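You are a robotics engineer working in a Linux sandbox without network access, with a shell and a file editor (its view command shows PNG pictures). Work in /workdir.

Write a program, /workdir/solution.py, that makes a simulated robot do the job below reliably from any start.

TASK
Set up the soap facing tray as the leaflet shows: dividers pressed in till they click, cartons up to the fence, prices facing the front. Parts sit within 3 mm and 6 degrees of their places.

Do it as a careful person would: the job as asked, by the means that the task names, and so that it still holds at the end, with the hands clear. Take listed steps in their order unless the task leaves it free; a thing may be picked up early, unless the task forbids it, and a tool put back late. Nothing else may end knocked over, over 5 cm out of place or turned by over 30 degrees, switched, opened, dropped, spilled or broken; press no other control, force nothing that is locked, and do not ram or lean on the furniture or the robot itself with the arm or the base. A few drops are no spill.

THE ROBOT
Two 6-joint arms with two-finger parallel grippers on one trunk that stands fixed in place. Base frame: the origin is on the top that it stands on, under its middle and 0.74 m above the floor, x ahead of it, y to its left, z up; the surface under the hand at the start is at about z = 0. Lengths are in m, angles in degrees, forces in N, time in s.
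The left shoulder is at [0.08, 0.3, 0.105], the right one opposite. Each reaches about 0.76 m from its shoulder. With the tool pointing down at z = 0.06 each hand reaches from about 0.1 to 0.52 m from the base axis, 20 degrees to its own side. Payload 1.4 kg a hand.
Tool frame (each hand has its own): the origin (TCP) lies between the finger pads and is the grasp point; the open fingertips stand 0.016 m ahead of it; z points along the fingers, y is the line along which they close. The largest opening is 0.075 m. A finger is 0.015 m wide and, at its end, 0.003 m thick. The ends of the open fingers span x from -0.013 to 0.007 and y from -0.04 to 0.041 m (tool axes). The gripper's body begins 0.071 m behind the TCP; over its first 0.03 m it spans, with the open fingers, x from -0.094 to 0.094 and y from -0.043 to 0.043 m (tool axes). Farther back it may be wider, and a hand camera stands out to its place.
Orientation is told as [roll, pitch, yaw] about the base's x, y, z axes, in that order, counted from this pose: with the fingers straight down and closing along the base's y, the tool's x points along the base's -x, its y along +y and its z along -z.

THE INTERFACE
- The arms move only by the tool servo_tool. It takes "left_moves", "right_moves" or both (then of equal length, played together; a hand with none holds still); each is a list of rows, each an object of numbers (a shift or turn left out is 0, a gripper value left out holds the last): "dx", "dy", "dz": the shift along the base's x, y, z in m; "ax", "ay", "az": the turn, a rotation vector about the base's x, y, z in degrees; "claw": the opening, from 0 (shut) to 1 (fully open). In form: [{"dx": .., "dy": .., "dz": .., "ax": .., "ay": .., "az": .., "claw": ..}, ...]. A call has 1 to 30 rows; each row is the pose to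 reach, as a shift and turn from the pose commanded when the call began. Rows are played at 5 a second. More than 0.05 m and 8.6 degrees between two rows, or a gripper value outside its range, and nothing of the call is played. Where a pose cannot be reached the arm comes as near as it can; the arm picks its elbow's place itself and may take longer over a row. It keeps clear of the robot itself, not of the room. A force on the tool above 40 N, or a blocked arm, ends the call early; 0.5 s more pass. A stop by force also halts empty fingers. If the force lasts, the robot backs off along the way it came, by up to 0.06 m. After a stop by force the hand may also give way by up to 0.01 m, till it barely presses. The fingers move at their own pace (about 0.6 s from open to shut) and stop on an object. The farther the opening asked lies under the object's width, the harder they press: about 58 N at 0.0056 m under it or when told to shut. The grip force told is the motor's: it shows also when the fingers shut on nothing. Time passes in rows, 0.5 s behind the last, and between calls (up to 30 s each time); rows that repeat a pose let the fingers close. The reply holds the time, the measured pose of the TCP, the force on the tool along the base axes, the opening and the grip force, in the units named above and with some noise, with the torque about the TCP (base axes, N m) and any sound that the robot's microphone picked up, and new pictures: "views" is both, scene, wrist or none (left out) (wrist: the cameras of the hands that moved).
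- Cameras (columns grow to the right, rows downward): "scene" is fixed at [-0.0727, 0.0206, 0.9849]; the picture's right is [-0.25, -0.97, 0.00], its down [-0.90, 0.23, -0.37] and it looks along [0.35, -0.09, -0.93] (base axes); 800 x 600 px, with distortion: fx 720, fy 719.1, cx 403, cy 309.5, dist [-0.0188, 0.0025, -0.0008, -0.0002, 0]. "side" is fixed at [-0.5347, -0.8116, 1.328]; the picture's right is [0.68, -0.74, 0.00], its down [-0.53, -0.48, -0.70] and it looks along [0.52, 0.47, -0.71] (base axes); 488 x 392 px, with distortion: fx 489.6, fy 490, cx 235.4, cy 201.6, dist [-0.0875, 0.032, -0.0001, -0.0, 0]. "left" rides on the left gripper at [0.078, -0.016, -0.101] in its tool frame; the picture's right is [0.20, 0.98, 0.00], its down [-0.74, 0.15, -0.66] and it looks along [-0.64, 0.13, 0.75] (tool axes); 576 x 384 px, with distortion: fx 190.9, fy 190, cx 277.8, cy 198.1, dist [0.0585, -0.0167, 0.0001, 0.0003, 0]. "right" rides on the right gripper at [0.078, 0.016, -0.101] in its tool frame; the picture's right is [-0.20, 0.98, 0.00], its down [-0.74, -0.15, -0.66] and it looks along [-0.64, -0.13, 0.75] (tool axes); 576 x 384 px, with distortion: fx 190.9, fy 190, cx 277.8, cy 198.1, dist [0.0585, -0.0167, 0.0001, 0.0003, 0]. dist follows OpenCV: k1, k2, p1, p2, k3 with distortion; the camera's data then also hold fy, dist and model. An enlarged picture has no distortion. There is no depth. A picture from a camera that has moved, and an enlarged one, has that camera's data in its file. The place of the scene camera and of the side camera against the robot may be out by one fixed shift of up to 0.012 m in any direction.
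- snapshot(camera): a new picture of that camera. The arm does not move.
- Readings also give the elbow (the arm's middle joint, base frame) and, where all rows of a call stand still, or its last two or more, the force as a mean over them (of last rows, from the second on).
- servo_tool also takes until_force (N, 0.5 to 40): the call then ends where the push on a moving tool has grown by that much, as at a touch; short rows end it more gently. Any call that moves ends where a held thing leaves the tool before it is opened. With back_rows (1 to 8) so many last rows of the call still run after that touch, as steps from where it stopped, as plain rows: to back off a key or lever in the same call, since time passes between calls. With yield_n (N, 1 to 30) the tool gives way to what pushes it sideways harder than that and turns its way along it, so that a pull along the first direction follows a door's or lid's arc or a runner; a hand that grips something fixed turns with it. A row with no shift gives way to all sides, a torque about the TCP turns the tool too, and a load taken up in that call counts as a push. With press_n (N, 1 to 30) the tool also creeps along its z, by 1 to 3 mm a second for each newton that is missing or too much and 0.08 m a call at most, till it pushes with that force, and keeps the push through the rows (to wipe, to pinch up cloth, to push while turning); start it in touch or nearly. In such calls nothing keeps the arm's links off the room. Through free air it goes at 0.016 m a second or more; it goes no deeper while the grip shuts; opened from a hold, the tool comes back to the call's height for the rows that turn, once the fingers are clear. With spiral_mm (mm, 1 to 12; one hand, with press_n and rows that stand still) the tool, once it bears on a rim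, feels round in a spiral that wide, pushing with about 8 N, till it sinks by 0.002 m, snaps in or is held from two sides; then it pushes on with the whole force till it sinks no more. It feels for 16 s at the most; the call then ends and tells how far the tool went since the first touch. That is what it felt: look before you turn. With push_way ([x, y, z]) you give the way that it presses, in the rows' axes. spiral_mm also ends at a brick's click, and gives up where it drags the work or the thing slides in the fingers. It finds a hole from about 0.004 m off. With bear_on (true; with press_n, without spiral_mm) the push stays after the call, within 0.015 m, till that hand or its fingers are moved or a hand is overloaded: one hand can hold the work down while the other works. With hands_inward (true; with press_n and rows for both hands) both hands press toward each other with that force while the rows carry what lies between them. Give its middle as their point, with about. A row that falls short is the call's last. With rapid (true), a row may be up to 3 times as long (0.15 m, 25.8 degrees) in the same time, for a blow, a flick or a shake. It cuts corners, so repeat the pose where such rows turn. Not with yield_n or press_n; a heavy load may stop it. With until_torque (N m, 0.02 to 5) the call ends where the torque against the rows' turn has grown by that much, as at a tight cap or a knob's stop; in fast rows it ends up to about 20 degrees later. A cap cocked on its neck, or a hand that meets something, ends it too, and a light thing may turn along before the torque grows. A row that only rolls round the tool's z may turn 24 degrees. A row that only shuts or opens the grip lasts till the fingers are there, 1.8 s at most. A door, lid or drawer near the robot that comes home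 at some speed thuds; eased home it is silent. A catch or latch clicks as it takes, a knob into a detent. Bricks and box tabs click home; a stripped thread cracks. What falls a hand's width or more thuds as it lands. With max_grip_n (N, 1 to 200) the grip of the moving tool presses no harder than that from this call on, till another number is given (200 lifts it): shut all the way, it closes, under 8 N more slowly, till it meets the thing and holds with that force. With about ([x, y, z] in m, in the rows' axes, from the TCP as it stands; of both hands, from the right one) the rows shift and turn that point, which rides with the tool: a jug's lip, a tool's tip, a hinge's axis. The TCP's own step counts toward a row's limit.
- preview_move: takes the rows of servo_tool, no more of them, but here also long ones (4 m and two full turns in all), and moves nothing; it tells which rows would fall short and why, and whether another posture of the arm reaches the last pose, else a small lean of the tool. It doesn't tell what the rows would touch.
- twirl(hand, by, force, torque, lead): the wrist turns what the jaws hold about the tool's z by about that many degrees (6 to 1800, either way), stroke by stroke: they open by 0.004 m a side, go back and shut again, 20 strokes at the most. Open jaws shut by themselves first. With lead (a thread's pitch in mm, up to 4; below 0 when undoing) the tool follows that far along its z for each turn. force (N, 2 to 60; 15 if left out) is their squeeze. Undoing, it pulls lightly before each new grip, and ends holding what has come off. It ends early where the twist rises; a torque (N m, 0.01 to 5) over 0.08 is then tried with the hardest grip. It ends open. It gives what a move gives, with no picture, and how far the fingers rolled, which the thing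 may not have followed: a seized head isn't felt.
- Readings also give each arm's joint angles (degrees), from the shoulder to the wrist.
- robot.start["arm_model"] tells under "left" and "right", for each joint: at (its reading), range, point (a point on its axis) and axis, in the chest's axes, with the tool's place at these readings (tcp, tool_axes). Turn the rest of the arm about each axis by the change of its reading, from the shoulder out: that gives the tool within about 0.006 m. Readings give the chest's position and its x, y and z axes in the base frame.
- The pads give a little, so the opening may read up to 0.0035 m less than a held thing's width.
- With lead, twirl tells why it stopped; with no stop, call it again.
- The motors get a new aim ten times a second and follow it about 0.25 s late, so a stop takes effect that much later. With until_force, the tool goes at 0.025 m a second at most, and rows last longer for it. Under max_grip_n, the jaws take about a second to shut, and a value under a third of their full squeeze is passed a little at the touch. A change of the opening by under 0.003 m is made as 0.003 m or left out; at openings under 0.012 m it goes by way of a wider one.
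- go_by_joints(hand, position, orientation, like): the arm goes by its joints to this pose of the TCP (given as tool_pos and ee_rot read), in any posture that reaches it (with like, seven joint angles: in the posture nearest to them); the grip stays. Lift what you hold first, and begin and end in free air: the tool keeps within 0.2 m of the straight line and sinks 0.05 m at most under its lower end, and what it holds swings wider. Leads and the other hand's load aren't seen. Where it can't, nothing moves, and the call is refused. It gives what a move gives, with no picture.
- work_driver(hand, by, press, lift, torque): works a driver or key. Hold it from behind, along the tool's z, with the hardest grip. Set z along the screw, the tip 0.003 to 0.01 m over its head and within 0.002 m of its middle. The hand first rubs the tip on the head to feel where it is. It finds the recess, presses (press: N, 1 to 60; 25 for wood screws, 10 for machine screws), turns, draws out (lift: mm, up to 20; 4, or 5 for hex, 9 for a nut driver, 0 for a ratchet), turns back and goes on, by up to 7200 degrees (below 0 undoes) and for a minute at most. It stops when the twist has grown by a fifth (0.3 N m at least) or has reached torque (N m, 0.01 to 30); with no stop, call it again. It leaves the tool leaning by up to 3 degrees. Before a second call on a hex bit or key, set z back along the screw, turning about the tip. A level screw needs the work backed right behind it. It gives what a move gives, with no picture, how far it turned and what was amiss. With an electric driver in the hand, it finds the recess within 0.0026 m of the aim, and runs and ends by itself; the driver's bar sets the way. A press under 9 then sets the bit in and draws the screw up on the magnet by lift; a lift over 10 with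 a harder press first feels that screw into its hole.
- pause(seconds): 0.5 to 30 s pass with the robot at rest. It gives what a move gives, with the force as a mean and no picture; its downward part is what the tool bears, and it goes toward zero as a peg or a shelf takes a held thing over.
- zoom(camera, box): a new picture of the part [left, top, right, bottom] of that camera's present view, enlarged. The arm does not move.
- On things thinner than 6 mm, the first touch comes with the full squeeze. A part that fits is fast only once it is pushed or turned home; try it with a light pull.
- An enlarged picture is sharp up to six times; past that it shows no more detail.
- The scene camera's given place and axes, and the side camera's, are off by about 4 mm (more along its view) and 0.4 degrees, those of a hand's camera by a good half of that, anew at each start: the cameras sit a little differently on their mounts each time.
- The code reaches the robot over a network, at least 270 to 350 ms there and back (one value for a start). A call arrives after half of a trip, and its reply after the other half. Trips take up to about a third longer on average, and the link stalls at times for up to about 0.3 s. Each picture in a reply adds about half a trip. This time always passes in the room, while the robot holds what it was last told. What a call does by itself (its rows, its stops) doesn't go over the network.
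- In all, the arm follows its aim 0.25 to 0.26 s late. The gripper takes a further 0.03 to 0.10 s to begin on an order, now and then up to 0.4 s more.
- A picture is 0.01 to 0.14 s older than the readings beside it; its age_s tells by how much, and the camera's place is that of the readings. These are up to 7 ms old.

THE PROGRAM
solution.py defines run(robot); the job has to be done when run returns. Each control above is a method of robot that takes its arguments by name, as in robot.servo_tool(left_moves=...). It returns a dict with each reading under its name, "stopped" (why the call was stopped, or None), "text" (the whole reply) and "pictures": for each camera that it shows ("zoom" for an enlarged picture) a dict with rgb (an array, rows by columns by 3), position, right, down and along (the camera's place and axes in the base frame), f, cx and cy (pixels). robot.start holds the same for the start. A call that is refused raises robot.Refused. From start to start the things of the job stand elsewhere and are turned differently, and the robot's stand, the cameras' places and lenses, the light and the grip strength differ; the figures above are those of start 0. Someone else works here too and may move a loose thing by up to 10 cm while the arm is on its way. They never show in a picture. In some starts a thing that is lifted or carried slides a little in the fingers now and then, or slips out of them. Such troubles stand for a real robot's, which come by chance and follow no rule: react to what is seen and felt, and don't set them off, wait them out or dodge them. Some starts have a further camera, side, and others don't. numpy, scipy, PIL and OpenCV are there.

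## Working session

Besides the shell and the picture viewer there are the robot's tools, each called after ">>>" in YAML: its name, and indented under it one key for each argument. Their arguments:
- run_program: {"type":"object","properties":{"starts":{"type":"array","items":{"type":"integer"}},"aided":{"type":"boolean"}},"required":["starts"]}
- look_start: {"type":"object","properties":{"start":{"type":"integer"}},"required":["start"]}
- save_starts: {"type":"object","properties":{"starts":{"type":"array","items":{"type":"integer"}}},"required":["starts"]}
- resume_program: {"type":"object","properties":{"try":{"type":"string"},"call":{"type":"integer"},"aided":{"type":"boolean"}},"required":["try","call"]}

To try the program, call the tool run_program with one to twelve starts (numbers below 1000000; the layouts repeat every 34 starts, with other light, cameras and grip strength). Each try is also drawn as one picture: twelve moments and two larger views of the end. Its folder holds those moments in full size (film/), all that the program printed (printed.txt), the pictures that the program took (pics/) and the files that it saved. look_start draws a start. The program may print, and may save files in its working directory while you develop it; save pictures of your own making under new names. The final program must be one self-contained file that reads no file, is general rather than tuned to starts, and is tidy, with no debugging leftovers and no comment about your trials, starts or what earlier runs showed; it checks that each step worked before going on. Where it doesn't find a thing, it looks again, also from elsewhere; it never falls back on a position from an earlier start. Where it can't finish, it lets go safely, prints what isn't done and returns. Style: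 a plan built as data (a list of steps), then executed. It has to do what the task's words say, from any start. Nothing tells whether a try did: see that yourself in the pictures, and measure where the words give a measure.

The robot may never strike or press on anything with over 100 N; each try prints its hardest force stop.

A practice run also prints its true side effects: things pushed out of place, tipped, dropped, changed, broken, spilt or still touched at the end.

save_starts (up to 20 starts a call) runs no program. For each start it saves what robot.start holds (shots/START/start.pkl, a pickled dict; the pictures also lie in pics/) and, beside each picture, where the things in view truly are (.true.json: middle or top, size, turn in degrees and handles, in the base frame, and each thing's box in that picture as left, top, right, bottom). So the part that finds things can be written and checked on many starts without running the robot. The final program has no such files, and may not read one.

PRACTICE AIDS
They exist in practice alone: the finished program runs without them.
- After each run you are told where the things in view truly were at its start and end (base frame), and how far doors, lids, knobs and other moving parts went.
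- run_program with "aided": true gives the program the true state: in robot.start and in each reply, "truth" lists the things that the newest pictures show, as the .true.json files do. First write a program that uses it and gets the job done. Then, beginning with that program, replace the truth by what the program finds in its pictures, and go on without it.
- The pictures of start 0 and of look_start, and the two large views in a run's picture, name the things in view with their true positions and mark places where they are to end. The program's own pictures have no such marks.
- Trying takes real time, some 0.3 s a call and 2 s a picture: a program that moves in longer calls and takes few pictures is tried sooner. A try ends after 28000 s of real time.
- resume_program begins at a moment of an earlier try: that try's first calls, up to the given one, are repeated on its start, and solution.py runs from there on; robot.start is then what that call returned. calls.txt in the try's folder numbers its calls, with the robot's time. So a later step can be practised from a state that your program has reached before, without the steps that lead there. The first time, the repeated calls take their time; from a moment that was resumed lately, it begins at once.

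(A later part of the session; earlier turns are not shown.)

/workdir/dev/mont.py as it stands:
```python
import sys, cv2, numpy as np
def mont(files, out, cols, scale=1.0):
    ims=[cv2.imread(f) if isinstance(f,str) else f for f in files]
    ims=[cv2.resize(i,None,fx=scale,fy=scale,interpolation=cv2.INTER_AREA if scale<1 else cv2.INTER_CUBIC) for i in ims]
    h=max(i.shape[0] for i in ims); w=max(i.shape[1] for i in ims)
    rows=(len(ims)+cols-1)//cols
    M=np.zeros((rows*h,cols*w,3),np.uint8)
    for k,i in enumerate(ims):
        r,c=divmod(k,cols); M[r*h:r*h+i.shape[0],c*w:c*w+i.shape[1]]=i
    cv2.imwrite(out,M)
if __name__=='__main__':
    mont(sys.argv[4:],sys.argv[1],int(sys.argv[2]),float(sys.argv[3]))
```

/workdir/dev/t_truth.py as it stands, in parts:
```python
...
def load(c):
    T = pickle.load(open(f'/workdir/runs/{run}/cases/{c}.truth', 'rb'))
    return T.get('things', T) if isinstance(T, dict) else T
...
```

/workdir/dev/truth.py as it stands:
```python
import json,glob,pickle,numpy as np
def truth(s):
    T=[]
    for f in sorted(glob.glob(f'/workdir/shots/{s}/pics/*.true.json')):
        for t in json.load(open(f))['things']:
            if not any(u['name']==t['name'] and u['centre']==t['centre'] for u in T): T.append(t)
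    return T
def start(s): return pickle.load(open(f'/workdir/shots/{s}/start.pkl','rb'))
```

```bash
cd /workdir && cat src/i_plan.py
```

```text
# ---------------------------------------------------------------- choosing grasps

# Ways to hold a part, in its own axes: the box that is held (mm), the way the fingers close, the way they come in
# (and whether also from the other side), how deep they reach (mm), the places across (mm), and a price.
PLATE, BAR = ((-2, -46, -23), (2, 46, 23)), ((-120, -2, -12.5), (120, 2, 12.5))
PADDLE, LIP = ((-21, 52, -19.3), (21, 57, 27)), ((-13, -57, -27), (13, -50, -16.7))
BLOCK, CLIP = ((-25, -15, -36), (25, 15, 36)), ((-24, -5.2, -15.25), (24, 5.2, 15.25))
HOLDS = {
    "divider": [(PLATE, X, -Z, False, 25, (0, -24, 24), 0), (PLATE, X, Y, True, 24, (0,), 0.5), (PLATE, Z, X, True, 3.7, (0, -22, 22), 0.5)],
    "fence": [(BAR, Y, Z, True, 14, (0, -12, 12, -60, 60), 0), (BAR, Z, Y, True, 3.7, (0, -50, 50), 0.5)],
    "sled": [(PADDLE, X, -Z, False, 22, (0,), 0), (PADDLE, Y, -Z, False, 22, (0,), 0.2), (PADDLE, Y, X, True, 22, (6,), 0.5),
             (PADDLE, X, Y, True, 4.5, (0, 10), 1), (LIP, X, -Z, False, 9.5, (0,), 2.5)],
    "carton": [(BLOCK, X, Z, True, 24, (0,), 0), (BLOCK, Y, Z, True, 24, (0,), 0.1),
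               (BLOCK, X, Y, True, 22, (0, -18, 18), 0.2), (BLOCK, Y, X, True, 24, (0, -18, 18), 0.2)],
    "ticket": [(CLIP, X, Y, True, 8.8, (0, -6, 6), 0), (CLIP, Y, -Z, False, 14, (0,), 0), (CLIP, X, -Z, False, 14, (0,), 0.4),
               (CLIP, Z, Y, True, 8.8, (0, -12, 12), 0.4)]}
FINGER_OUTLINE = np.array([[5.5, 0, 16], [-6, 0, 16], [-26, 0, -8]]) * MM

# The turns that leave a part looking the same, and the ways in which it can be set down on the table.
ALIKE = {"divider": HALF_TURNS[:1], "fence": HALF_TURNS, "carton": HALF_TURNS[:1], "sled": [], "ticket": []}
STABLE = {"divider": [], "fence": [], "carton": [UPRIGHT], "sled": [UPRIGHT], "ticket": [ON_BACK]}
NO_ROUTE = np.inf, None


@lru_cache(maxsize=None)
def grasps(kind, eager):
    """All grasps of a kind of part: the tool's pose in its frame, the width held, the depth and the price.

    Eager ones also lie all along the part, and reach less deep."""
    found = []
    for span, close, inward, either, deep, usual, price in HOLDS[kind]:
        lo, hi = np.array(span) * MM
        across = np.abs(cross(close, inward))
        spare = (hi - lo) @ across / 2 / MM - 8
        holds = [(deep, place, price + 0.008 * abs(place)) for place in usual]
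        holds += [(depth, place, price + 1 + 0.008 * abs(place)) for depth in {deep, min(deep, 9)} if eager
                  for place in np.linspace(-spare, spare, 2 * min(4, round(spare / 13)) + 1) * (spare > 6.5)]
        ways, leans = (inward, -inward)[:1 + either], np.arange(-50, 51, 10) * DEG
        for way, (depth, place, cost), lean, y in product(ways, holds, leans, (close, -close)):
            z = rot(close * lean) @ way
            R = np.array([cross(y, z), y, z]).T
            sunk = depth * MM - (FINGER_OUTLINE @ R.T @ way).max()
            aside = place * MM + (z @ across) / (z @ way) * (sunk - depth * MM / 2)
            at = (lo + hi) / 2 + way * (sunk - (hi - lo) / 2) + across * aside
            found.append((frame(R, at), (hi - lo) @ close, depth * MM, cost))
    return found


class Leg:
    """One hand's share in moving a part: its grasp, how it takes the part, and where it brings it."""

    def __init__(self, arm, part, tool, width, depth):
        self.arm, self.part, self.tool, self.width, self.depth = arm, part, tool, width, depth
        self.gap = self.rise_in = self.rise_out = self.to = self.holder = None
        self.is_last = self.in_place = False


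def opened(width, gap):
    return float(np.clip(width + 2 * gap, 0.012, Arm.FULL))


def cheapest(*routes):
    return min(routes, key=lambda route: route[0], default=NO_ROUTE)


def is_near(pose, seat):
    """Whether a part stands in its seat but for a small shift or turn."""
    d = gap(seat, pose)
    return norm(d[:2]) < 0.012 and abs(d[2]) < 0.002 and norm(d[3:]) < 10 * DEG


class Planner:
    """Finds how to get a part to its goal: in one hand, from hand to hand, or by way of a place to set it down.

    A route is a price and the legs to go next. An eager planner also takes a part where there is hardly room for
    that."""

    GAPS, RELEASE = (0.009, 0.0055, 0.0028), 0.0035

    def __init__(self, arms, things, clutter, tried, part, goal, eager=False):
        self.arms, self.clutter, self.tried, self.part, self.eager = arms, clutter, tried, part, eager
        self.things = [t for t in things if t is not part]
        held = [(inv(arm.grip), arm.leg.width, arm.leg.depth, 0) for arm in arms if arm.load is part]
        self.tools, self.widths, self.depths, self.prices = map(np.array, zip(*grasps(part.kind, eager), *held))
        self.goals = [goal] + [goal @ T for T in ALIKE[part.kind]]
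        self.held = bool(held)
        self.in_place = not held and not part.astray and any(is_near(part.pose, g) for g in self.goals)
        self.rise_in, self.rise_out = (0.04, 0.04) if self.in_place else (self.rise(part.pose), self.rise(goal))

    def variant(self, part, goal, without=()):
        return Planner(self.arms, [t for t in self.things if t not in without], self.clutter, self.tried, part, goal)

    def rise(self, pose):
        """How far the part has to go straight up from a pose to be clear of its neighbours."""
        heights = np.arange(0.03, 0.121, 0.006)
        tight = clearances(placed(lifted(pose, heights), part_skin(self.part.name)), self.things, 0.015).min(1) < 0.0135
        return heights[min(np.flatnonzero(tight).max(initial=-1) + 1, len(heights) - 1)]

    def stand(self, arm, pose, rise, gap, among=True):
        """The price of each grasp for coming straight down on the part at a pose; infinite where it cannot be done."""
        prices, tools = np.full(len(self.tools), np.inf), pose @ self.tools
        eager = self.eager and pose is self.part.pose
        some = np.flatnonzero((tools[:, 2, 2] < -np.cos(56 * DEG)) & (np.abs(tools[:, 2, 1]) < (0.75 if eager else 0.42)) & among)
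        if not len(some):
            return prices
        path = lifted(tools[some], np.linspace(0, rise, 4))
        ends, margin = arm.joints(path[:, ::3])
        margin = np.minimum(margin, ends[..., 2] - arm.chain.least[2] - (0 if eager else 10 * DEG)).min(1)
        for width in set(self.widths[some]):
            alike = (self.widths[some] == width) & (margin > 2.5 * DEG)
            points, need = hand_skin(arm.sign, round(opened(width, gap) / MM))
            own = slack(path[alike], points, need, [Thing(self.part.name, pose)], 0.006, False).min(1, initial=1)
            room = slack(path[alike], points, need, self.things + FIXTURES, 0.006).min(1, initial=1)
            room = np.min([room, np.where((some[alike] == len(self.tools) - 1) & self.held, 1, own),
                           own_room(arm, ends[alike], points[points[:, 2] < -0.04]).min(1, initial=1) / 4], axis=0)
            lean = np.arccos(np.clip(-tools[some[alike], 2, 2], -1, 1))
            price = (0.3 * (lean / (30 * DEG)) ** 2 + 1.5 * np.exp(-margin[alike] / (5 * DEG)) + 1.5 * np.exp(-room.clip(0) / (1.5 * MM)) - room.clip(max=0) / MM
                     + self.clutter.price(placed(path[alike, 0], points[::5])))
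            prices[some[alike]] = np.where(room > (-2.5 if eager else -0.3) * MM, price, np.inf)
        return prices

    def failed(self, arm, pose):
        """What each grasp costs more for being like one that has failed this hand at that place."""
        extra = np.zeros(len(self.tools))
        for other, kind, tool in self.tried:
            if other is arm and kind == self.part.kind:
                off = pose @ self.tools - tool
                extra += 1.2 * np.exp(-np.abs(off[:, :3, :3]).sum((1, 2)) ** 2 - (off[:, :3, 3] ** 2).sum(1) / 0.03 ** 2)
        return extra

    def hidden(self, arm, pose):
        """What each grasp costs more for putting the hand's camera so low that the other cartons hide this one."""
        sight = unit(pose[:3, :3] @ self.tools[:, :3, :3] @ arm.mount[:3, 3])
        return 9 * (0.35 - sight[:, 2]).clip(0) * (self.part.kind == "carton")

    @cached_property
    def takes(self):
        """For each arm, gap and grasp: the price of taking the part where it is."""
        if self.held:
            prices = np.where(np.arange(len(self.tools)) == len(self.tools) - 1, 0, np.inf)[None]
            return {arm: prices + (0 if arm.load is self.part else np.inf) for arm in self.arms}
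        return {arm: np.array([self.stand(arm, self.part.pose, self.rise_in, gap) + 0.5 * k for k, gap in enumerate(self.GAPS[:2 + self.eager])])
                + self.prices + self.failed(arm, self.part.pose) for arm in self.arms}

    @cached_property
    def puts(self):
        """For each arm, goal and grasp: the price of putting the part there."""
        return {arm: np.array([self.stand(arm, goal, self.rise_out, self.RELEASE) + self.failed(arm, goal) + self.hidden(arm, goal)
                               + (np.inf if self.in_place and not is_near(self.part.pose, goal) else 0) for goal in self.goals])
                for arm in self.arms}

    def leg(self, arm, number):
        return Leg(arm, self.part, self.tools[number], self.widths[number], self.depths[number])

    def first_leg(self, arm, number):
        leg = self.leg(arm, number)
        leg.gap, leg.rise_in = self.GAPS[self.takes[arm][:, number].argmin()], self.rise_in
        return leg

    def has_way_out(self, leg, pose, rise):
        """Whether the hand can get up from over the part at this pose, without the part and with it."""
        q = leg.arm.joints(moved(pose @ leg.tool, Z * rise))[0]
        movers = (Mover(leg.arm, self.things + [Thing(self.part.name, pose)], opened(leg.width, self.RELEASE)),
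                  Mover(leg.arm, self.things, leg.width, self.part, inv(leg.tool)))
        return all(mover.raised(q) is not None for mover in movers[:2 - self.in_place])

    def can_start(self, leg):
        return self.held or self.has_way_out(leg, self.part.pose, self.rise_in)

    def ends_at_goal(self, leg, number):
        leg.to, leg.rise_out = self.goals[self.puts[leg.arm][:, number].argmin()], self.rise_out
        leg.holder, leg.is_last = next(t for t in self.things if t.name == "tray"), True
        return self.has_way_out(leg, leg.to, leg.rise_out)

    @cached_property
    def direct(self):
        options = sorted((price, k, number) for k, arm in enumerate(self.arms)
                         for number, price in enumerate(self.takes[arm].min(0) + self.puts[arm].min(0)) if price < np.inf)
        for price, k, number in options[:8]:
            leg = self.first_leg(self.arms[k], number)
            leg.in_place = self.in_place
            if self.can_start(leg) and self.ends_at_goal(leg, number):
                return price, [leg]
        return NO_ROUTE

    # -- by way of a place to set the part down

    def free_poses(self, rests, towards):
        """Ways to set the part on the table with room round it: for each turn, the best few places well apart."""
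        spots = np.mgrid[0.13:0.52:0.015, -0.45:0.46:0.015, 0:1].reshape(3, -1).T
        room = np.minimum(clearances(spots + 0.004 * Z, self.things + FIXTURES, 0.05), self.clutter.distance(spots))
        spots, poses = spots[room > 0.026], []
        for rest, yaw in product(resting(self.part.name, *rests) if len(spots) else (), np.arange(0, 360, 30) * DEG):
            pose = turn(Z, yaw) @ rest
            points = spots[:, None] + apply(pose, part_skin(self.part.name)[::3]) * (1, 1, 0) + 0.004 * Z
            room = np.minimum(clearances(points, self.things + FIXTURES, 0.04), self.clutter.distance(points)).min(1)
            worth = np.where(room > 0.014, room - 0.08 * np.linalg.norm(spots[:, :2] - towards, axis=1), -np.inf)
            for _ in range(5):
                if worth.max() > -np.inf:
                    poses.append(moved(pose, spots[worth.argmax()]))
                    worth[np.linalg.norm(spots - spots[worth.argmax()], axis=1) < 0.09] = -np.inf
        return poses

    def free_slots(self):
        """The poses that the part can have in empty slots, each with its holder."""
        slots = empty_slots(self.part.name, self.things + [self.part, Thing(self.part.name, self.goals[0])])
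        return [(pose @ T, holder) for pose, holder in slots for T in [UPRIGHT] + ALIKE[self.part.kind]]

    def set_downs(self, places):
        """For each place that a hand can bring the part to: the price and the leg."""
        takes, routes = [self.takes[arm].min(0) for arm in self.arms], []
        for pose, holder in places:
            prices = np.array([p + self.failed(arm, pose) + self.stand(arm, pose, 0.036, self.RELEASE, p < p.min() + 1.5)
                               for arm, p in zip(self.arms, takes)])
            if prices.min() < np.inf:
                k, number = np.unravel_index(prices.argmin(), prices.shape)
                leg = self.first_leg(self.arms[k], number)
                leg.to, leg.holder = pose, holder
                routes.append((prices.min() + 1.5, [leg]))
        return routes

    def can_set_down(self, leg):
        leg.rise_out = self.rise(leg.to)
        return self.can_start(leg) and self.has_way_out(leg, leg.to, leg.rise_out)

    @cached_property
    def stations(self):
        poses = self.free_poses(STABLE[self.part.kind], (0.28, self.goals[0][1, 3] / 2))
        return self.set_downs([(pose, None) for pose in poses] + self.free_slots())

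    def by_station(self, then):
        """Sets the part down, so that it can go on from there "direct" or "hand_to_hand"."""
        def outlook(pose):
            puts = [self.puts[arm].min(0) for arm in self.arms]
            if then == "direct":
                return min((p + self.prices + self.stand(arm, pose, 0.036, self.GAPS[0], p < p.min() + 0.8)).min() for arm, p in zip(self.arms, puts))
            return min((self.prices + self.stand(arm, pose, 0.036, self.GAPS[0], (self.prices < 0.01) & (p.min() < np.inf))).min() + p.min()
                       for arm, p in zip(self.arms, puts[::-1]))

        best = NO_ROUTE
        options = sorted((price + outlook(legs[0].to), k) for k, (price, legs) in enumerate(self.stations))
        for hope, k in options[:8]:
            price, legs = self.stations[k]
            if hope + (0.3 if then == "direct" else 2.5) < best[0] and self.can_set_down(legs[0]):
                onward = self.variant(Thing(self.part.name, legs[0].to), self.goals[0])
                best = cheapest(best, (price + getattr(onward, then)[0], legs))
        return best

    def aside(self, rests, avoid=()):
        """Sets the part down anywhere that is well away from some places."""
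        places = [(pose, None) for pose in self.free_poses(rests, self.part.place[:2])] + self.free_slots()
        routes = self.set_downs([(pose, holder) for pose, holder in places if all(norm(pose[:2, 3] - p[:2]) > 0.15 for p in avoid)])
        return next((route for route in sorted(routes, key=lambda route: route[0])[:12] if self.can_set_down(route[1][0])), NO_ROUTE)

    def put_away(self):
        """Frees the hand: sets its load down as it usually rests or, failing that, on a side that it can stand on."""
        route = self.aside(STABLE[self.part.kind])
        return route if route[1] else self.aside(SIX_SIDES)

    # -- from hand to hand

    def pair_room(self, giver, a, taker, b):
        """The least room between the two hands, while one comes in and the other backs off."""
        steps = np.array([shift(0, 0, -d) for d in (0, 0.012, 0.025, 0.045)])
        giving, taking = (round(opened(self.widths[k], 0.006) / MM) for k in (a, b))
        rooms = [slack(self.tools[k] @ steps, *hand_skin(arm.sign, opening), [Thing("hand", self.tools[j], hand_shape(other.sign, span))], 0.012, False)
                 for arm, k, opening, other, j, span in ((taker, b, taking, giver, a, round(self.widths[a] / MM)),
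                                                         (giver, a, giving, taker, b, round(self.widths[b] / MM)))]
        return np.min(rooms)

    def meeting(self, giving, taking):
        """The part's pose in the air at which both hands hold it most easily, and its price."""
        rng, best = np.random.default_rng(0), None
        for spread in (None, 0.25, 0.1):
            if spread is None:
                poses = np.tile(np.eye(4), (5000, 1, 1))
                poses[:, :3, :3] = Rotation.from_quat(rng.normal(size=(5000, 4))).as_matrix()
                poses[:, :3, 3] = rng.uniform((0.2, -0.15, 0.11), (0.4, 0.15, 0.22), (5000, 3))
            else:
                poses = np.array([moved(pose, rng.normal(size=6) * spread * (0.1, 0.1, 0.1, 1, 1, 1)) for pose in best for _ in range(100)] + list(best))
            prices = 5 * np.abs(poses[:, 2, 3] - 0.13)
            for leg in (giving, taking):
                q, margin = leg.arm.joints(np.stack([poses @ leg.tool, poses @ leg.tool @ shift(0, 0, -0.05)]))
                margin = margin.min(0)
                cramped = np.exp(-(margin - 6 * DEG).clip(-0.5) / (8 * DEG))
                prices += cramped + 0.2 * (q[0, :, 4] - np.pi / 2) ** 2 + 0.15 * q[0, :, 3] ** 2
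            order = np.argsort(prices)[:25]
            poses, prices = poses[order], prices[order]
            for leg in (giving, taking):
                tools = poses @ leg.tool
                mover = Mover(leg.arm, self.things, leg.width, self.part, inv(leg.tool))
                low = placed(tools, mover.points)[..., 2].min(1)
                prices += 60 * (mover.HIGH - low).clip(0) + 200 * (mover.WIDE - mover.room(leg.arm.joints(tools)[0]))
            best = poses[np.argsort(prices)[:5]]
        giver = giving.arm.body(giving.arm.joints(best[0] @ giving.tool)[0], giving.width)
        q, margin = taking.arm.joints(best[0] @ taking.tool @ shift(0, 0, -0.05))
        apart = Mover(taking.arm, giver, taking.width).room(q[None])[0]
        return best[0], prices.min() if apart > 0.008 and margin > 3 * DEG else np.inf

    @cached_property
    def hand_to_hand(self):
        options = []
        for giver, taker in (self.arms, self.arms[::-1]):
            takes, puts = self.takes[giver].min(0), self.puts[taker].min(0) + self.prices
            pairs = sorted((takes[a] + puts[b], a, b) for a in np.argsort(takes)[:60] for b in np.argsort(puts)[:60]
                           if takes[a] + puts[b] < np.inf and self.tools[a, :3, 2] @ self.tools[b, :3, 2] < np.cos(65 * DEG))
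            for price, a, b in pairs[:120]:
                room = self.pair_room(giver, a, taker, b)
                if room > 0:
                    options.append((price + 2 * np.exp(-room / (3 * MM)) + 1.5, len(options), giver, a, taker, b))
        best, failures = NO_ROUTE, {}
        for price, _, giver, a, taker, b in sorted(options):
            kin = (giver, *np.sign(np.rint(self.tools[[a, b], :3, 1])).ravel())
            if price + 0.5 > best[0] or failures.get(kin, 0) >= 3:
                continue
            failures[kin] = failures.get(kin, 0) + 1
            giving, taking = self.first_leg(giver, a), self.leg(taker, b)
            giving.to, extra = self.meeting(giving, taking)
            if price + extra < best[0] and extra < 4 and self.can_start(giving) and self.ends_at_goal(taking, b):
                best = price + extra, [giving, taking]
        return best

    # -- the choice

    def best(self):
        """The simplest route that is good enough, or else the cheapest."""
        best = self.direct
        for other, enough in ((lambda: self.by_station("direct"), 3.5), (lambda: self.hand_to_hand, 4.5),
                              (lambda: self.by_station("hand_to_hand"), 6.5)):
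            if best[0] > enough and not self.in_place:
                best = cheapest(best, other())
        return best

    def make_room(self, loose):
        """Moves a loose neighbour that keeps the hands from the part."""
        near = sorted((t for t in loose if t in self.things and norm(t.place - self.part.place) < 0.15), key=lambda t: norm(t.place - self.part.place))
        for count in (1, 2, 3):
            options = []
            for group in combinations(near[:4], count):
                freed = self.variant(self.part, self.goals[0], group)
                options.append((min(prices.min() for prices in freed.takes.values()), len(options), freed, group))
            for hope, _, freed, group in sorted(options)[:2]:
                price = freed.best()[0] if hope < 2 else np.inf
                for thing in group if price < np.inf else ():
                    around = Planner(self.arms, self.things + [self.part], self.clutter, self.tried, thing, moved(thing.pose, Z))
                    extra, legs = around.aside(STABLE[thing.kind], [self.part.place])
                    if legs:
                        return price + count * extra, legs
        return NO_ROUTE

    def route(self, loose):
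        best = self.best()
        if best[0] > 6.5 and not self.held and not self.eager:
            best = cheapest(best, self.make_room(loose))
        return self.put_away() if best[0] == np.inf and self.held else best
```

```bash
cd /workdir && cat src/j_job0.py src/m_job.py src/h_room.py
```

```text
# ---------------------------------------------------------------- the plan

# The leaflet's steps in their order. Each lists its parts, with the place of each one's middle on the tray (mm).
PLAN = [
    [("divider", (x, 3.4, 33)) for x in SOCKETS],
    [("sled", (x, -21, 37)) for x in LANES.values()],
    [("fence", (0, FENCE_Y, 27.5))],
    [(f"{paint} ticket", (x, FENCE_Y, 40)) for paint, x in LANES.items()],
    [(f"{paint} carton", (x, -27.6, 50)) for paint, x in LANES.items()],
    [(f"{paint} carton", (x, 3.8, 50)) for paint, x in LANES.items()]]

# ---------------------------------------------------------------- the job

class Job(Hands):
    """Works through a plan. Whether a step is done is judged anew from what the cameras show after every move."""

    TRIES, REFITS, TOLERANCE = 16, 7, 3 * MM

    def __init__(self, robot):
        super().__init__(robot)
        self.steps, self.done, self.tries, self.refits = [], {}, Counter(), Counter()

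    def seat(self, step):
        return self.tray.pose @ shift(*np.array(step[1]) * MM)

    def occupant(self, step):
        """The part that stands at the step's place, well or badly."""
        near = [t for t in self.world.named(step[0]) if norm(t.place[:2] - self.seat(step)[:2, 3]) < 0.015]
        return near[0] if near else None

    def misfit(self, step):
        """How far the step's part is off its place; infinite if it is not in its seat."""
        part = self.occupant(step) if self.world.named("tray") else None
        if part is None or part.astray or any(arm.load is part for arm in self.arms):
            return np.inf
        if part.kind == "divider" and self.world.is_fast(part):
            return 0.0
        seats = [self.seat(step) @ T for T in [UPRIGHT] + ALIKE[part.kind]]
        off = min((strays(part, seat) for seat in seats if is_near(part.pose, seat)), default=np.inf)
        return max(off, 0.01) if part.kind == "divider" else off

    def is_done(self, step):
        """A part has to come well within its tolerance, less so with each refit. Once there, it may drift a little."""
        limit = max(min(1.4 + 0.3 * self.refits[step], 2.5), 2.1 * self.done.get(step, False)) * MM
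        self.done[step] = self.misfit(step) < limit
        return self.done[step]

    def check_seating(self, step):
        """A part that has just been put in, but does not show where its guides would hold it, must be sitting on them.

        A sled that has one edge on a guide leans."""
        part = self.occupant(step) if self.misfit(step) < np.inf and not self.done.get(step) else None
        if part is None or self.world.is_fast(part):
            return
        level = part.pose
        if part.kind == "sled":
            lean = Freedom([part], level @ shift(0, 0, part.shape.lo[2]), (MM, MM, 0, 0, 6 * DEG, DEG))
            Fit([self.scene.close_up(part.corners)], self.world.things + self.bodies(), [part], [lean], 8)
            trace('lean', np.round(lean.change * (1e3, 1e3, 1e3, 57, 57, 57), 1), round(off_guides(part.kind, part.pose, self.seat(step)) * 1000, 1))  #DBG
        if off_guides(part.kind, part.pose, self.seat(step)) > 2.6 * MM:
            trace('ON GUIDES', part.name, off_guides(part.kind, part.pose, self.seat(step)))  #DBG
            part.astray, part.doubt = True, 3 * MM
        else:
            part.pose = level

    def next_step(self):
        """The first step that is not done, leaving out those whose part is in its seat and cannot be bettered."""
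        return next((step for step in self.steps if not self.is_done(step)
                     and (self.misfit(step) == np.inf or self.refits[step] < self.REFITS)), None)

    def blockers(self, step):
        """The parts of later steps that stand in this step's lane, where its part has to come down."""
        later = [other for other in self.steps[self.steps.index(step) + 1:] if other[0] == step[0] and other[1][0] == step[1][0]]
        return [self.occupant(other) for other in later if self.misfit(other) < np.inf and self.misfit(step) == np.inf]

    def loads(self):
        return [arm.load for arm in self.arms if arm.load]

    def planner(self, part, goal, eager=False):
        return Planner(self.arms, self.world.things, self.clutter, self.tried, part, goal, eager)

    def route(self, step):
        """The legs that bring the step nearer to being done.

        What has fallen on the tray goes first, then what blocks the lane."""
        self.look_for("tray")
        blockers = self.blockers(step)
        placed = [self.occupant(other) for other in self.steps if other != step and self.misfit(other) < 0.01 and self.occupant(other) not in blockers]
        self.look_for(step[0], 1 + sum(part.name == step[0] for part in placed))
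        loose = [t for t in self.world.things if t.kind in HOLDS and t not in placed]
        wanted = blockers or [t for t in loose if t.name == step[0]]
        fallen = [t for t in self.world.seated() if t.astray and t in loose]
        fitting = [t for t in wanted if self.occupant(step) in (None, t) and t not in fallen]
        parts = self.loads() or fallen + fitting
        planners = [self.planner(part, self.seat(step), eager) for part in parts for eager in (False, True)]
        for planner in sorted(planners, key=lambda p: (p.part not in fallen, p.eager, p.eager or p.direct[0], norm(p.part.place - self.seat(step)[:3, 3]))):
            _, legs = planner.route(loose) if planner.part in wanted else planner.put_away()
            if legs:
                trace('route', round(_, 1), legs[0].part.name, np.round(legs[0].part.place, 3), [(leg.arm.side, np.round(leg.tool[:3, 1:], 2).T.tolist()) for leg in legs], 'last' if legs[-1].is_last else np.round(legs[-1].to[:3, 3], 3), 'in place' * legs[0].in_place, 'EAGER' * planner.eager)  #DBG
                return legs
        self.world.suspects.update(parts)
        raise Trouble(f"no hand can bring the {step[0]} to its place")

    def regroup(self):
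        """Clears the view and looks at the table."""
        for _ in range(3):
            try:
                self.withdraw()
                return self.survey()
            except Trouble as trouble:
                trace('TROUBLE', trouble)  #DBG
                print(f"While drawing back: {trouble}.")
        raise Trouble("the hands cannot get clear")

    def farthest_first(self, stage):
        """Of parts that are alike, the one with the longest way goes first: it has the choice, and empty slots to rest
        in."""
        parts = self.world.named(stage[0][0])
        if not parts or any(step[0] != stage[0][0] for step in stage):
            return stage
        return sorted(stage, key=lambda step: -sum(norm(t.place - self.seat(step)[:3, 3]) for t in parts))

    def work_through(self, plan):
        self.regroup()
        for stage in plan:
            self.steps += self.farthest_first(stage)
            while step := self.next_step():
                self.tries[step] += 1
                self.refits[step] += self.misfit(step) < np.inf
                trace('=====', step, self.tries[step], round(_tm.time() - _T0))  #DBG
                save_state(self)  #DBG
                if self.tries[step] > self.TRIES:
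                    raise Trouble(f"the {step[0]} cannot be brought to its place")
                try:
                    self.go(self.route(step))
                except Trouble as trouble:
                    trace('TROUBLE', trouble)  #DBG
                    print(f"At the {step[0]}: {trouble}.")
                self.regroup()
                self.check_seating(step)

    def finish(self):
        """Sets down whatever is still held, and takes the hands clear."""
        for _ in range(3):
            try:
                self.withdraw()
                for part in self.loads():
                    _, legs = self.planner(part, part.pose).put_away()
                    if legs:
                        self.go(legs)
                        self.withdraw()
                return
            except Trouble as trouble:
                print(f"While finishing: {trouble}.")


def run(robot):
    job = Job(robot)
    try:
        job.begin()
        job.work_through(PLAN)
    except Trouble as trouble:
        print(f"Giving up: {trouble}.")
    job.finish()
    for step in (step for stage in PLAN for step in stage if job.misfit(step) > Job.TOLERANCE):
        print(f"Not done: the {step[0]} at {step[1]} mm on the tray.")

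# ---------------------------------------------------------------- room to move

def skin(solids, spacing):
    """Points all over the solids' faces, their corners among them."""
    points = []
    for s in solids:
        for triangle in s.corners[ConvexHull(s.corners).simplices]:
            n = int(2 * np.linalg.norm(triangle - np.roll(triangle, 1, 0), axis=1).max() / spacing) + 1
            points.append(np.array([(i, j, n - i - j) for i in range(n + 1) for j in range(n + 1 - i)]) @ triangle / n)
    points = np.vstack(points)
    return np.vstack([s.corners for s in solids] + [points[np.unique(np.floor(points / spacing), axis=0, return_index=True)[1]]])


@lru_cache(maxsize=None)
def hand_skin(sign, opening_mm):
    """Points on the hand, and the room that each needs: the farther from the fingertips, the more."""
    solids = hand_shape(sign, opening_mm).solids
    points = np.vstack([skin(solids[k:6:3], s * MM) for k, s in enumerate((4.5, 8, 12))] + [skin(solids[6:], 22 * MM)])
    return points, 0.05 * np.hypot(points[:, 0], points[:, 2] - 0.016) - 0.3 * MM


@lru_cache(maxsize=None)
def part_skin(name):
    return skin(SHAPES[name].solids, 9 * MM)


def clearances(points, things, limit):
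    """How far each point is from the nearest thing (somewhat less off its corners), up to the limit."""
    flat = points.reshape(-1, 3)
    x, y, z = np.ascontiguousarray(flat.T)
    lo, hi = np.array([x.min(), y.min(), z.min()]), np.array([x.max(), y.max(), z.max()])
    nearest = np.full(len(flat), limit)
    for thing in things:
        corners = thing.corners
        a, b = corners.min(0) - limit, corners.max(0) + limit
        if (a > hi).any() or (b < lo).any():
            continue
        near = np.flatnonzero((z < b[2]) & (x > a[0]) & (x < b[0]) & (y > a[1]) & (y < b[1]))
        local = np.ascontiguousarray(apply(inv(thing.pose), flat[near]).T)
        for s in thing.shape.solids if len(near) else ():
            a, b = s.corners.min(0) - limit, s.corners.max(0) + limit
            some = np.flatnonzero((local[0] > a[0]) & (local[0] < b[0]) & (local[1] > a[1]) & (local[1] < b[1]) & (local[2] < b[2]))
            away = (s.planes[:, :3] @ local[:, some] + s.planes[:, 3:]).max(0)
            nearest[near[some]] = np.minimum(nearest[near[some]], away)
    return nearest.reshape(points.shape[:-1])


def placed(poses, points):
    """The points at each of the poses."""
    return points @ poses[..., :3, :3].swapaxes(-1, -2) + poses[..., None, :3, 3]


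def slack(poses, points, need, things, limit=0.02, table=True):
    """For each pose: the least room that the points have beyond their need."""
    if not poses.size:
        return np.zeros(poses.shape[:-2])
    points = placed(poses, points)
    room = clearances(points, things, limit + need.max())
    if table:
        room = np.minimum(room, points[..., 2] + 6 * MM - np.minimum(5 * need, 6 * MM).clip(0))
    return np.minimum((room - need).min(-1), limit)


def own_room(arm, q, points):
    """For each posture: how much farther the hand's points are from its own shoulder and upper arm than the robot
    insists on."""
    tool, joints, _ = arm.chain.forward(q)
    points, shoulder = placed(tool, points), joints[..., 1, None, :]
    rooms = []
    for end, least in ((shoulder * (1, 1, 0), 0.048), (joints[..., 2, None, :], 0.037)):
        link = end - shoulder
        along = (((points - shoulder) * link).sum(-1, keepdims=True) / (link ** 2).sum(-1, keepdims=True)).clip(0, 1)
        rooms.append(np.linalg.norm(points - shoulder - along * link, axis=-1).min(-1) - least)
    return np.minimum(*rooms)


FIXTURES = [Thing("fixtures", np.eye(4), Shape([s])) for s in (
    link_solid(0.01 * Z, Z, 0.055), box(770, 900, -900, 900, 0, 600, "unknown"),
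    *(link_solid(np.array([0.06, y, 0]), np.array([0.06, y, 0.11]), 0.052) for y in (-0.3, 0.3)))]


class Mover:
    """Finds ways through free air for one hand, with its load, among things."""

    HIGH, WIDE = 0.105, 0.015
    RANDOM = np.random.default_rng(0)

    def __init__(self, arm, things, opening, load=None, grip=None):
        self.arm, self.things = arm, things + FIXTURES
        self.points, self.need = hand_skin(arm.sign, round(opening / MM))
        self.bulk = self.points[self.points[:, 2] < -0.04]
        if load:
            held = apply(grip, part_skin(load.name))
            self.points, self.need = np.vstack([self.points, held]), np.r_[self.need, np.full(len(held), 2 * MM)]
        self.tall = [t for t in things if t.name in ("leaflet", "hand", "arm")] + FIXTURES[:2]

    def room(self, q):
        """The least room that the hand, its load and the forearm have at each posture."""
        _, joints, _ = self.arm.chain.forward(q)
        forearm = joints[:, 2, None] + np.linspace(0.3, 1, 5)[:, None] * (joints[:, 3] - joints[:, 2])[:, None]
        hand = slack(self.arm.offset.pose(q), self.points, self.need, self.things, self.WIDE)
        return np.min([hand, clearances(forearm, self.tall, 0.08).min(1) - 0.055, own_room(self.arm, q, self.bulk) + 0.006], axis=0)

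    def is_clear(self, *postures, spare=1.5 * MM):
        """Whether the way by these postures is free. Near its ends it may be as narrow as they are."""
        path = [postures[0]]
        for q in postures[1:]:
            path += list(np.linspace(path[-1], q, 3 + int(np.abs(q - path[-1]).max() / (3 * DEG)))[1:])
        path = np.array(path)
        along = np.r_[0, np.cumsum(np.linalg.norm(np.diff(self.arm.chain.pose(path)[:, :3, 3], axis=0), axis=1))]
        ends = self.room(path[[0, -1]]) - spare
        wanted = np.minimum((ends + 0.1 * (np.c_[along, along[-1] - along] - 0.02).clip(0)).min(1), 0.8 * self.WIDE - spare)
        return all((self.room(path[k::4]) >= wanted[k::4]).all() for k in (2, 0, 1, 3) if k < len(path))

    def raised(self, q, spare=1.5 * MM):
        """A posture over this one that is high enough to travel from, and has a free way to it; or None."""
        T = self.arm.offset.pose(q)
        out = unit((T[:3, 3] - self.arm.chain.points[0]) * (1, 1, 0))
        options = sorted((lean / 12 + abs(back) / 0.025, lean, back) for lean in range(0, 61, 6) for back in (0, 0.025, 0.05, 0.1, -0.04))
        poses = np.array([moved(T, np.r_[-back * out, cross(out, Z) * lean * DEG]) for _, lean, back in options])
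        poses[:, 2, 3] += np.maximum(self.HIGH - placed(poses, self.points)[..., 2].min(1), 0)
        postures, margin = self.arm.joints(poses)
        fair = postures[margin > 2 * DEG][:12]
        roomy = fair[self.room(fair) > 0.008] if len(fair) else ()
        return next((p for p in roomy if self.is_clear(q, p, spare=spare)), None)

    def way_out(self, q):
        """Of the postures near a tight place, the highest and roomiest one that has a way no narrower than the place
        itself."""
        T = self.arm.offset.pose(q)
        poses = np.array([moved(T, d + (0, 0, 0.03, 0, 0, 0)) for d in self.RANDOM.normal(size=(150, 6)) * np.repeat((0.025, 0.12), 3)])
        postures, margin = self.arm.joints(poses)
        lowest = placed(poses, self.points)[..., 2].min(1).clip(max=self.HIGH)
        worth = lowest + 5 * self.room(postures) - (margin < 2 * DEG)
        least = min(self.room(q[None])[0], 4 * MM) - MM
        for p in postures[np.argsort(-worth)[:(worth > -0.5).sum() // 2]]:
            if self.room(np.linspace(q, p, 12)).min() > least:
                return p
        raise Trouble(f"the {self.arm.side} hand finds no way up")

    def way(self, start, end):
        """Postures that lead from one high posture to another."""
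        spread = np.array([0.15, 0.3, 0.25, 0.3, 0.25, 0.4]) * np.linspace(0.3, 1.6, 90)[:, None]
        for spare in (1.5 * MM, 5 * MM):
            if self.is_clear(start, end, spare=spare):
                return [end]
            for shares in ((0.5,), (0.15, 0.85)):
                detours = spread * (self.RANDOM.normal(size=(90, 6)) - (0, 0.7, 0, 0, 0, 0))
                vias = start + np.multiply.outer(shares, end - start)[None] + detours[:, None]
                vias = np.clip(vias, self.arm.chain.least + 0.05, self.arm.chain.most - 0.05)
                for via in vias[self.room(vias.reshape(-1, 6)).reshape(90, -1).min(1) >= self.WIDE - spare]:
                    if self.is_clear(start, *via, end, spare=spare):
                        return [*via, end]
        raise Trouble(f"the {self.arm.side} arm finds no free way")
```

```bash
cd /workdir && ls runs/032_start120 && cat runs/032_start120/printed.txt | tail -40; ls shots | head -50; cat dev/t_plan.py
```

```text
calls.txt
film
film.png
pics
printed.txt
solution.py
At the green carton: the right hand has no free way down.
At the yellow carton: no hand can bring the yellow carton to its place.
At the yellow carton: no hand can bring the yellow carton to its place.
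At the yellow carton: no hand can bring the yellow carton to its place.
At the yellow carton: no hand can bring the yellow carton to its place.
At the yellow carton: no hand can bring the yellow carton to its place.
At the yellow carton: no hand can bring the yellow carton to its place.
At the yellow carton: no hand can bring the yellow carton to its place.
At the yellow carton: no hand can bring the yellow carton to its place.
At the yellow carton: no hand can bring the yellow carton to its place.
At the yellow carton: no hand can bring the yellow carton to its place.
At the yellow carton: no hand can bring the yellow carton to its place.
At the yellow carton: no hand can bring the yellow carton to its place.
At the yellow carton: no hand can bring the yellow carton to its place.
At the yellow carton: no hand can bring the yellow carton to its place.
At the yellow carton: no hand can bring the yellow carton to its place.
At the yellow carton: no hand can bring the yellow carton to its place.
Giving up: the yellow carton cannot be brought to its place.
Not done: the yellow carton at (70, 3.8, 50) mm on the tray.
0
1
10
11
12
13
14
15
16
17
18
19
2
20
21
22
23
24
25
26
27
28
29
3
30
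31
32
33
4
5
6
7
8
9
from lib import *
import os
def park(a): return a.chain.solve(shift(.06,.3*a.sign,0)@turn(Z,105*DEG*a.sign)@frame(rot(Y*-30*DEG)@TOOL_DOWN,[.25,0,.25]))
def load(s):
    L,cl=pickle.load(open(f'/workdir/parked/w{s}.pkl','rb')); things=[Thing(n,p) for n,p in L]; C=Clutter()
    if cl: C.__dict__.update(cl)
    arms=[Arm(None,start(s),h) for h in('left','right')]; rng=np.random.default_rng(int(os.environ.get('SEED',0))*100+s)
    for a in arms:
        a.q=park(a)
        if 'SEED' in os.environ: a.offset.state[:10]=rng.normal(size=10)*Offset.SPREAD[:10]
    return things,C,arms
if __name__=='__main__':
  for s in map(int,sys.argv[1:]):
    things,C,arms=load(s); tray=[t for t in things if t.name=='tray'][0]; done=[]; msg=''; t0=time.time(); seat=lambda at:tray.pose@shift(*np.array(at)*MM)
    for stage in PLAN:
      for name,at in sorted(stage,key=lambda st:-np.mean([norm(t.place-seat(st[1])[:3,3]) for t in things if t.name==st[0]]) if len({x[0] for x in stage})==1 else 0):
        goal=seat(at); msg+=' '+name.split()[-1][0]+':'
        for k in range(5):
            free=[t for t in things if t.name==name and t not in done]; loose=[t for t in things if t.kind in HOLDS and t not in done]
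            for P in sorted((Planner(arms,things,C,[],p,goal) for p in free),key=lambda P:(P.direct[0],norm(P.part.place-goal[:3,3]))):
                price,legs=P.route(loose)
                if legs: break
            if not legs: msg+='FAIL'; part=P.part; break
            part=legs[0].part
            msg+=('('+part.kind+')')*(part is not P.part)+''.join(l.arm.side[0].upper() for l in legs)+f'{price:.1f}'*int(price>3)
            for l in legs: trace(name,l.arm.side,'w',l.width,'gap',l.gap,'rise',l.rise_in,l.rise_out,'tool z',np.round(l.tool[:3,2],2),'at',np.round(l.tool[:3,3]*1000),'to',np.round(l.to[:3,3],3),np.round((l.to@l.tool)[:3,2],2))
            part.pose=legs[-1].to
            if legs[-1].is_last: break
            msg+='>'+(legs[-1].holder.name+'>' if legs[-1].holder else '')
        part.pose=goal; done.append(part)
    print(s,f'{time.time()-t0:.0f}s',msg,flush=True)
```

View /workdir/runs/032_start120/film.png

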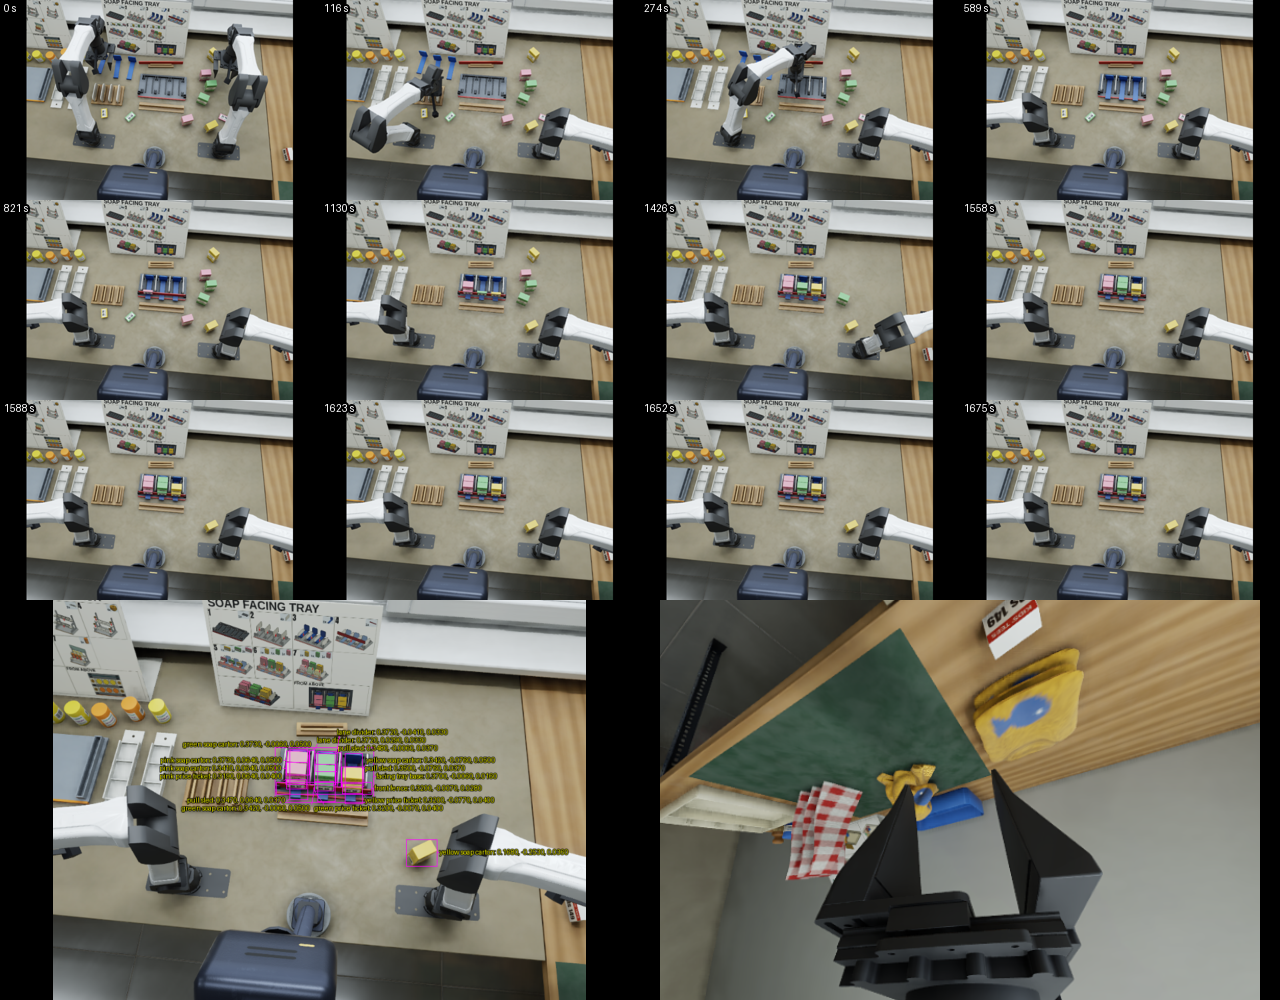

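```bash
cd /workdir && cat dev/lib.py && ls parked | head -50 && ls dev && python - <<'E'
import json,glob
for f in glob.glob('shots/18/pics/*scene*.true.json'):
    d=json.load(open(f)); print(json.dumps(d)[:3000])
E
```

```text
import glob,sys,time,pickle,json
sys.path.insert(0,'/workdir/dev')
SCORES=[]
def trace(*a):
    if len(sys.argv)==2: print(*a)
for _f in sorted(glob.glob(__import__('os').environ.get('SRC','/workdir/src')+'/*.py')): exec(compile(open(_f).read(),_f,'exec'))
from mont import mont
from truth import truth,start
def overlay(view,things,chosen=None,scale=1,gamma=1.0,im=None,col=(0,255,0)):
    if im is None:
        im=(255*(view.rgb[...,::-1]/255.)**gamma).astype(np.uint8)
        im=cv2.resize(im,None,fx=scale,fy=scale,interpolation=cv2.INTER_CUBIC)
    e=Edges(view,things,chosen or things,pitch=2)
    for u in e.uv:
        x,y=np.rint((u+.5)*scale-.5).astype(int); im[y:y+1+(scale>1),x:x+1+(scale>1)]=col
    return im
def true_things(T):
    out=[]
    for t in T:
        n=t['name']; c=t['centre']; P=shift(*c)@turn(Z,t['yaw']*DEG)
        if 'base' in n: out.append(Thing('tray',shift(c[0],c[1],0)@turn(Z,t['yaw']*DEG)))
        elif 'ticket' in n: out.append(Thing(n.split()[0]+' ticket',P@turn(X,-t['tilt']*DEG)))
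        elif 'carton' in n: out.append(Thing(n.split()[0]+' carton',P))
        else: out.append(Thing(n.split()[-1],P))
    return out
def logcall(*a): pass
def loglook(*a): pass
def save_case(*a): pass
def offline(run,call,kind='states',robot=None):
    g={}; src=open('/workdir/dev/head.py').read(); exec(src[src.index('_ARMKEYS='):src.index('def seat_error')],globals()); globals().update(_pk=pickle,_N=[0],_OFF=[1])
    return load_state(robot,run,call,kind)
np.set_printoptions(linewidth=200,suppress=True,precision=2)
def seat_error(*a): return ''
import os
def picture_of(run,call):
    d=f'/workdir/runs/{run}'; calls=[int(l.split()[0]) for l in open(d+'/texts.txt') if l.split()[1] in('zoom','snapshot')]
    files=sorted((f for f in glob.glob(d+'/pics/*.json') if not os.path.basename(f).startswith('000')),key=lambda f:int(os.path.basename(f).split('_')[0]))
    f=files[calls.index(call)]; P=json.load(open(f)); P['rgb']=cv2.imread(f[:-4]+'png')[...,::-1].copy(); return P
0.pkl
1.pkl
10.pkl
13.pkl
15.pkl
2.pkl
25.pkl
3.pkl
33.pkl
4.pkl
5.pkl
6.pkl
7.pkl
8.pkl
w0.pkl
w1.pkl
w10.pkl
w11.pkl
w12.pkl
w13.pkl
w14.pkl
w15.pkl
w16.pkl
w17.pkl
w18.pkl
w19.pkl
w2.pkl
w20.pkl
w21.pkl
w22.pkl
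w23.pkl
w24.pkl
w25.pkl
w26.pkl
w27.pkl
w28.pkl
w29.pkl
w3.pkl
w30.pkl
w31.pkl
w32.pkl
w33.pkl
w4.pkl
w5.pkl
w6.pkl
w7.pkl
w8.pkl
w9.pkl
base0.py
cad.py
cad2.py
cad3.py
cad_all.py
cad_finger.py
cad_tray.py
colstat.py
docwrap.py
e0.py
e1.py
e2.py
e3.py
e4.py
e5.py
e6.py
e7.py
ed.py
exp.py
fake.py
head.py
judge.py
judge2.py
lg.py
lib.py
lib0.py
lint.py
mont.py
ortho.py
plot.py
solution_032.py
space.py
sum.sh
t1.py
t_along.py
t_along0.py
t_along1.py
t_along2.py
t_along3.py
t_along4.py
t_bias.py
t_cover.py
t_cover2.py
t_crop.py
t_ctl.py
t_dbg.py
t_find.py
t_first.py
t_label.py
t_leaf.py
t_lean.py
t_look.py
t_looks.py
t_looks2.py
t_maps.py
t_mount.py
t_plan.py
t_print.py
t_route.py
t_same.py
t_same2.py
t_seat2.py
t_seated.py
t_self.py
t_shape.py
t_shape2.py
t_slid.py
t_slip.py
t_stiff.py
t_survey.py
t_tones.py
t_true.py
t_truth.py
t_why.py
truth.py
worlds.py
wrap.py
{"time_s": 0.0, "things": [{"name": "facing tray base", "centre": [0.37, -0.006, 0.016], "size": [0.25, 0.135, 0.032], "yaw": -90.0, "tilt": 0, "foot_top_z": [0.0, 0.032], "box": [336, 215, 484, 298]}, {"name": "pull sled", "centre": [0.476, 0.342, 0.027], "size": [0.042, 0.114, 0.054], "yaw": -96.0, "tilt": 0, "foot_top_z": [0.0, 0.054], "box": [217, 157, 247, 216]}, {"name": "pull sled", "centre": [0.457, 0.252, 0.027], "size": [0.042, 0.114, 0.054], "yaw": -88.0, "tilt": 0, "foot_top_z": [0.0, 0.054], "box": [263, 158, 289, 230]}, {"name": "pull sled", "centre": [0.455, 0.176, 0.027], "size": [0.042, 0.114, 0.054], "yaw": -93.0, "tilt": 0, "foot_top_z": [0.0, 0.054], "box": [302, 162, 333, 235]}, {"name": "front fence", "centre": [0.506, 0.015, 0.023], "size": [0.24, 0.004, 0.025], "yaw": -85.0, "tilt": 0, "foot_top_z": [0.01, 0.035], "box": [340, 177, 473, 186]}, {"name": "pink price ticket", "centre": [0.227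, -0.326, 0.005], "size": [0.048, 0.01, 0.031], "yaw": 69.0, "tilt": 90, "foot_top_z": [0.0, 0.01], "box": [575, 335, 606, 363]}, {"name": "pink soap carton", "centre": [0.19, -0.139, 0.036], "size": [0.05, 0.03, 0.072], "yaw": -70.0, "tilt": 0, "foot_top_z": [0.0, 0.072], "box": [464, 339, 503, 374]}, {"name": "pink soap carton", "centre": [0.442, -0.222, 0.036], "size": [0.05, 0.03, 0.072], "yaw": -81.0, "tilt": 0, "foot_top_z": [0.0, 0.072], "box": [519, 204, 558, 238]}, {"name": "green price ticket", "centre": [0.191, 0.141, 0.005], "size": [0.048, 0.01, 0.031], "yaw": -39.0, "tilt": 90, "foot_top_z": [0.0, 0.01], "box": [299, 329, 331, 360]}, {"name": "green soap carton", "centre": [0.306, -0.214, 0.036], "size": [0.05, 0.03, 0.072], "yaw": -110.0, "tilt": 0, "foot_top_z": [0.0, 0.072], "box": [510, 273, 552, 314]}, {"name": "green soap carton", "centre": [0.383, -0.25, 0.036], "size": [0.05, 0.03, 0.072], "yaw": -81.0, "tilt": 0, "foot_top_z": [0.0, 0.072], "box": [534, 236, 574, 270]}, {"name": "yellow price ticket", "centre": [0.198, 0.275, 0.005], "size": [0.048, 0.01, 0.031], "yaw": -167.0, "tilt": 90, "foot_top_z": [0.0, 0.01], "box": [228, 319, 248, 349]}, {"name": "yellow soap carton", "centre": [0.168, -0.253, 0.036], "size": [0.05, 0.03, 0.072], "yaw": -59.0, "tilt": 0, "foot_top_z": [0.0, 0.072], "box": [531, 356, 576, 394]}, {"name": "yellow soap carton", "centre": [0.57, -0.265, 0.036], "size": [0.05, 0.03, 0.072], "yaw": 43.0, "tilt": 0, "foot_top_z": [0.0, 0.072], "box": [544, 136, 578, 184]}, {"name": "lane divider", "centre": [0.298, 0.333, 0.033], "size": [0.004, 0.092, 0.046], "yaw": -89.0, "tilt": 0, "foot_top_z": [0.01, 0.056], "box": [202, 244, 218, 300]}, {"name": "lane divider", "centre": [0.299, 0.293, 0.033], "size": [0.004, 0.092, 0.046],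 "yaw": -89.0, "tilt": 0, "foot_top_z": [0.01, 0.056], "box": [225, 245, 241, 302]}]}
```

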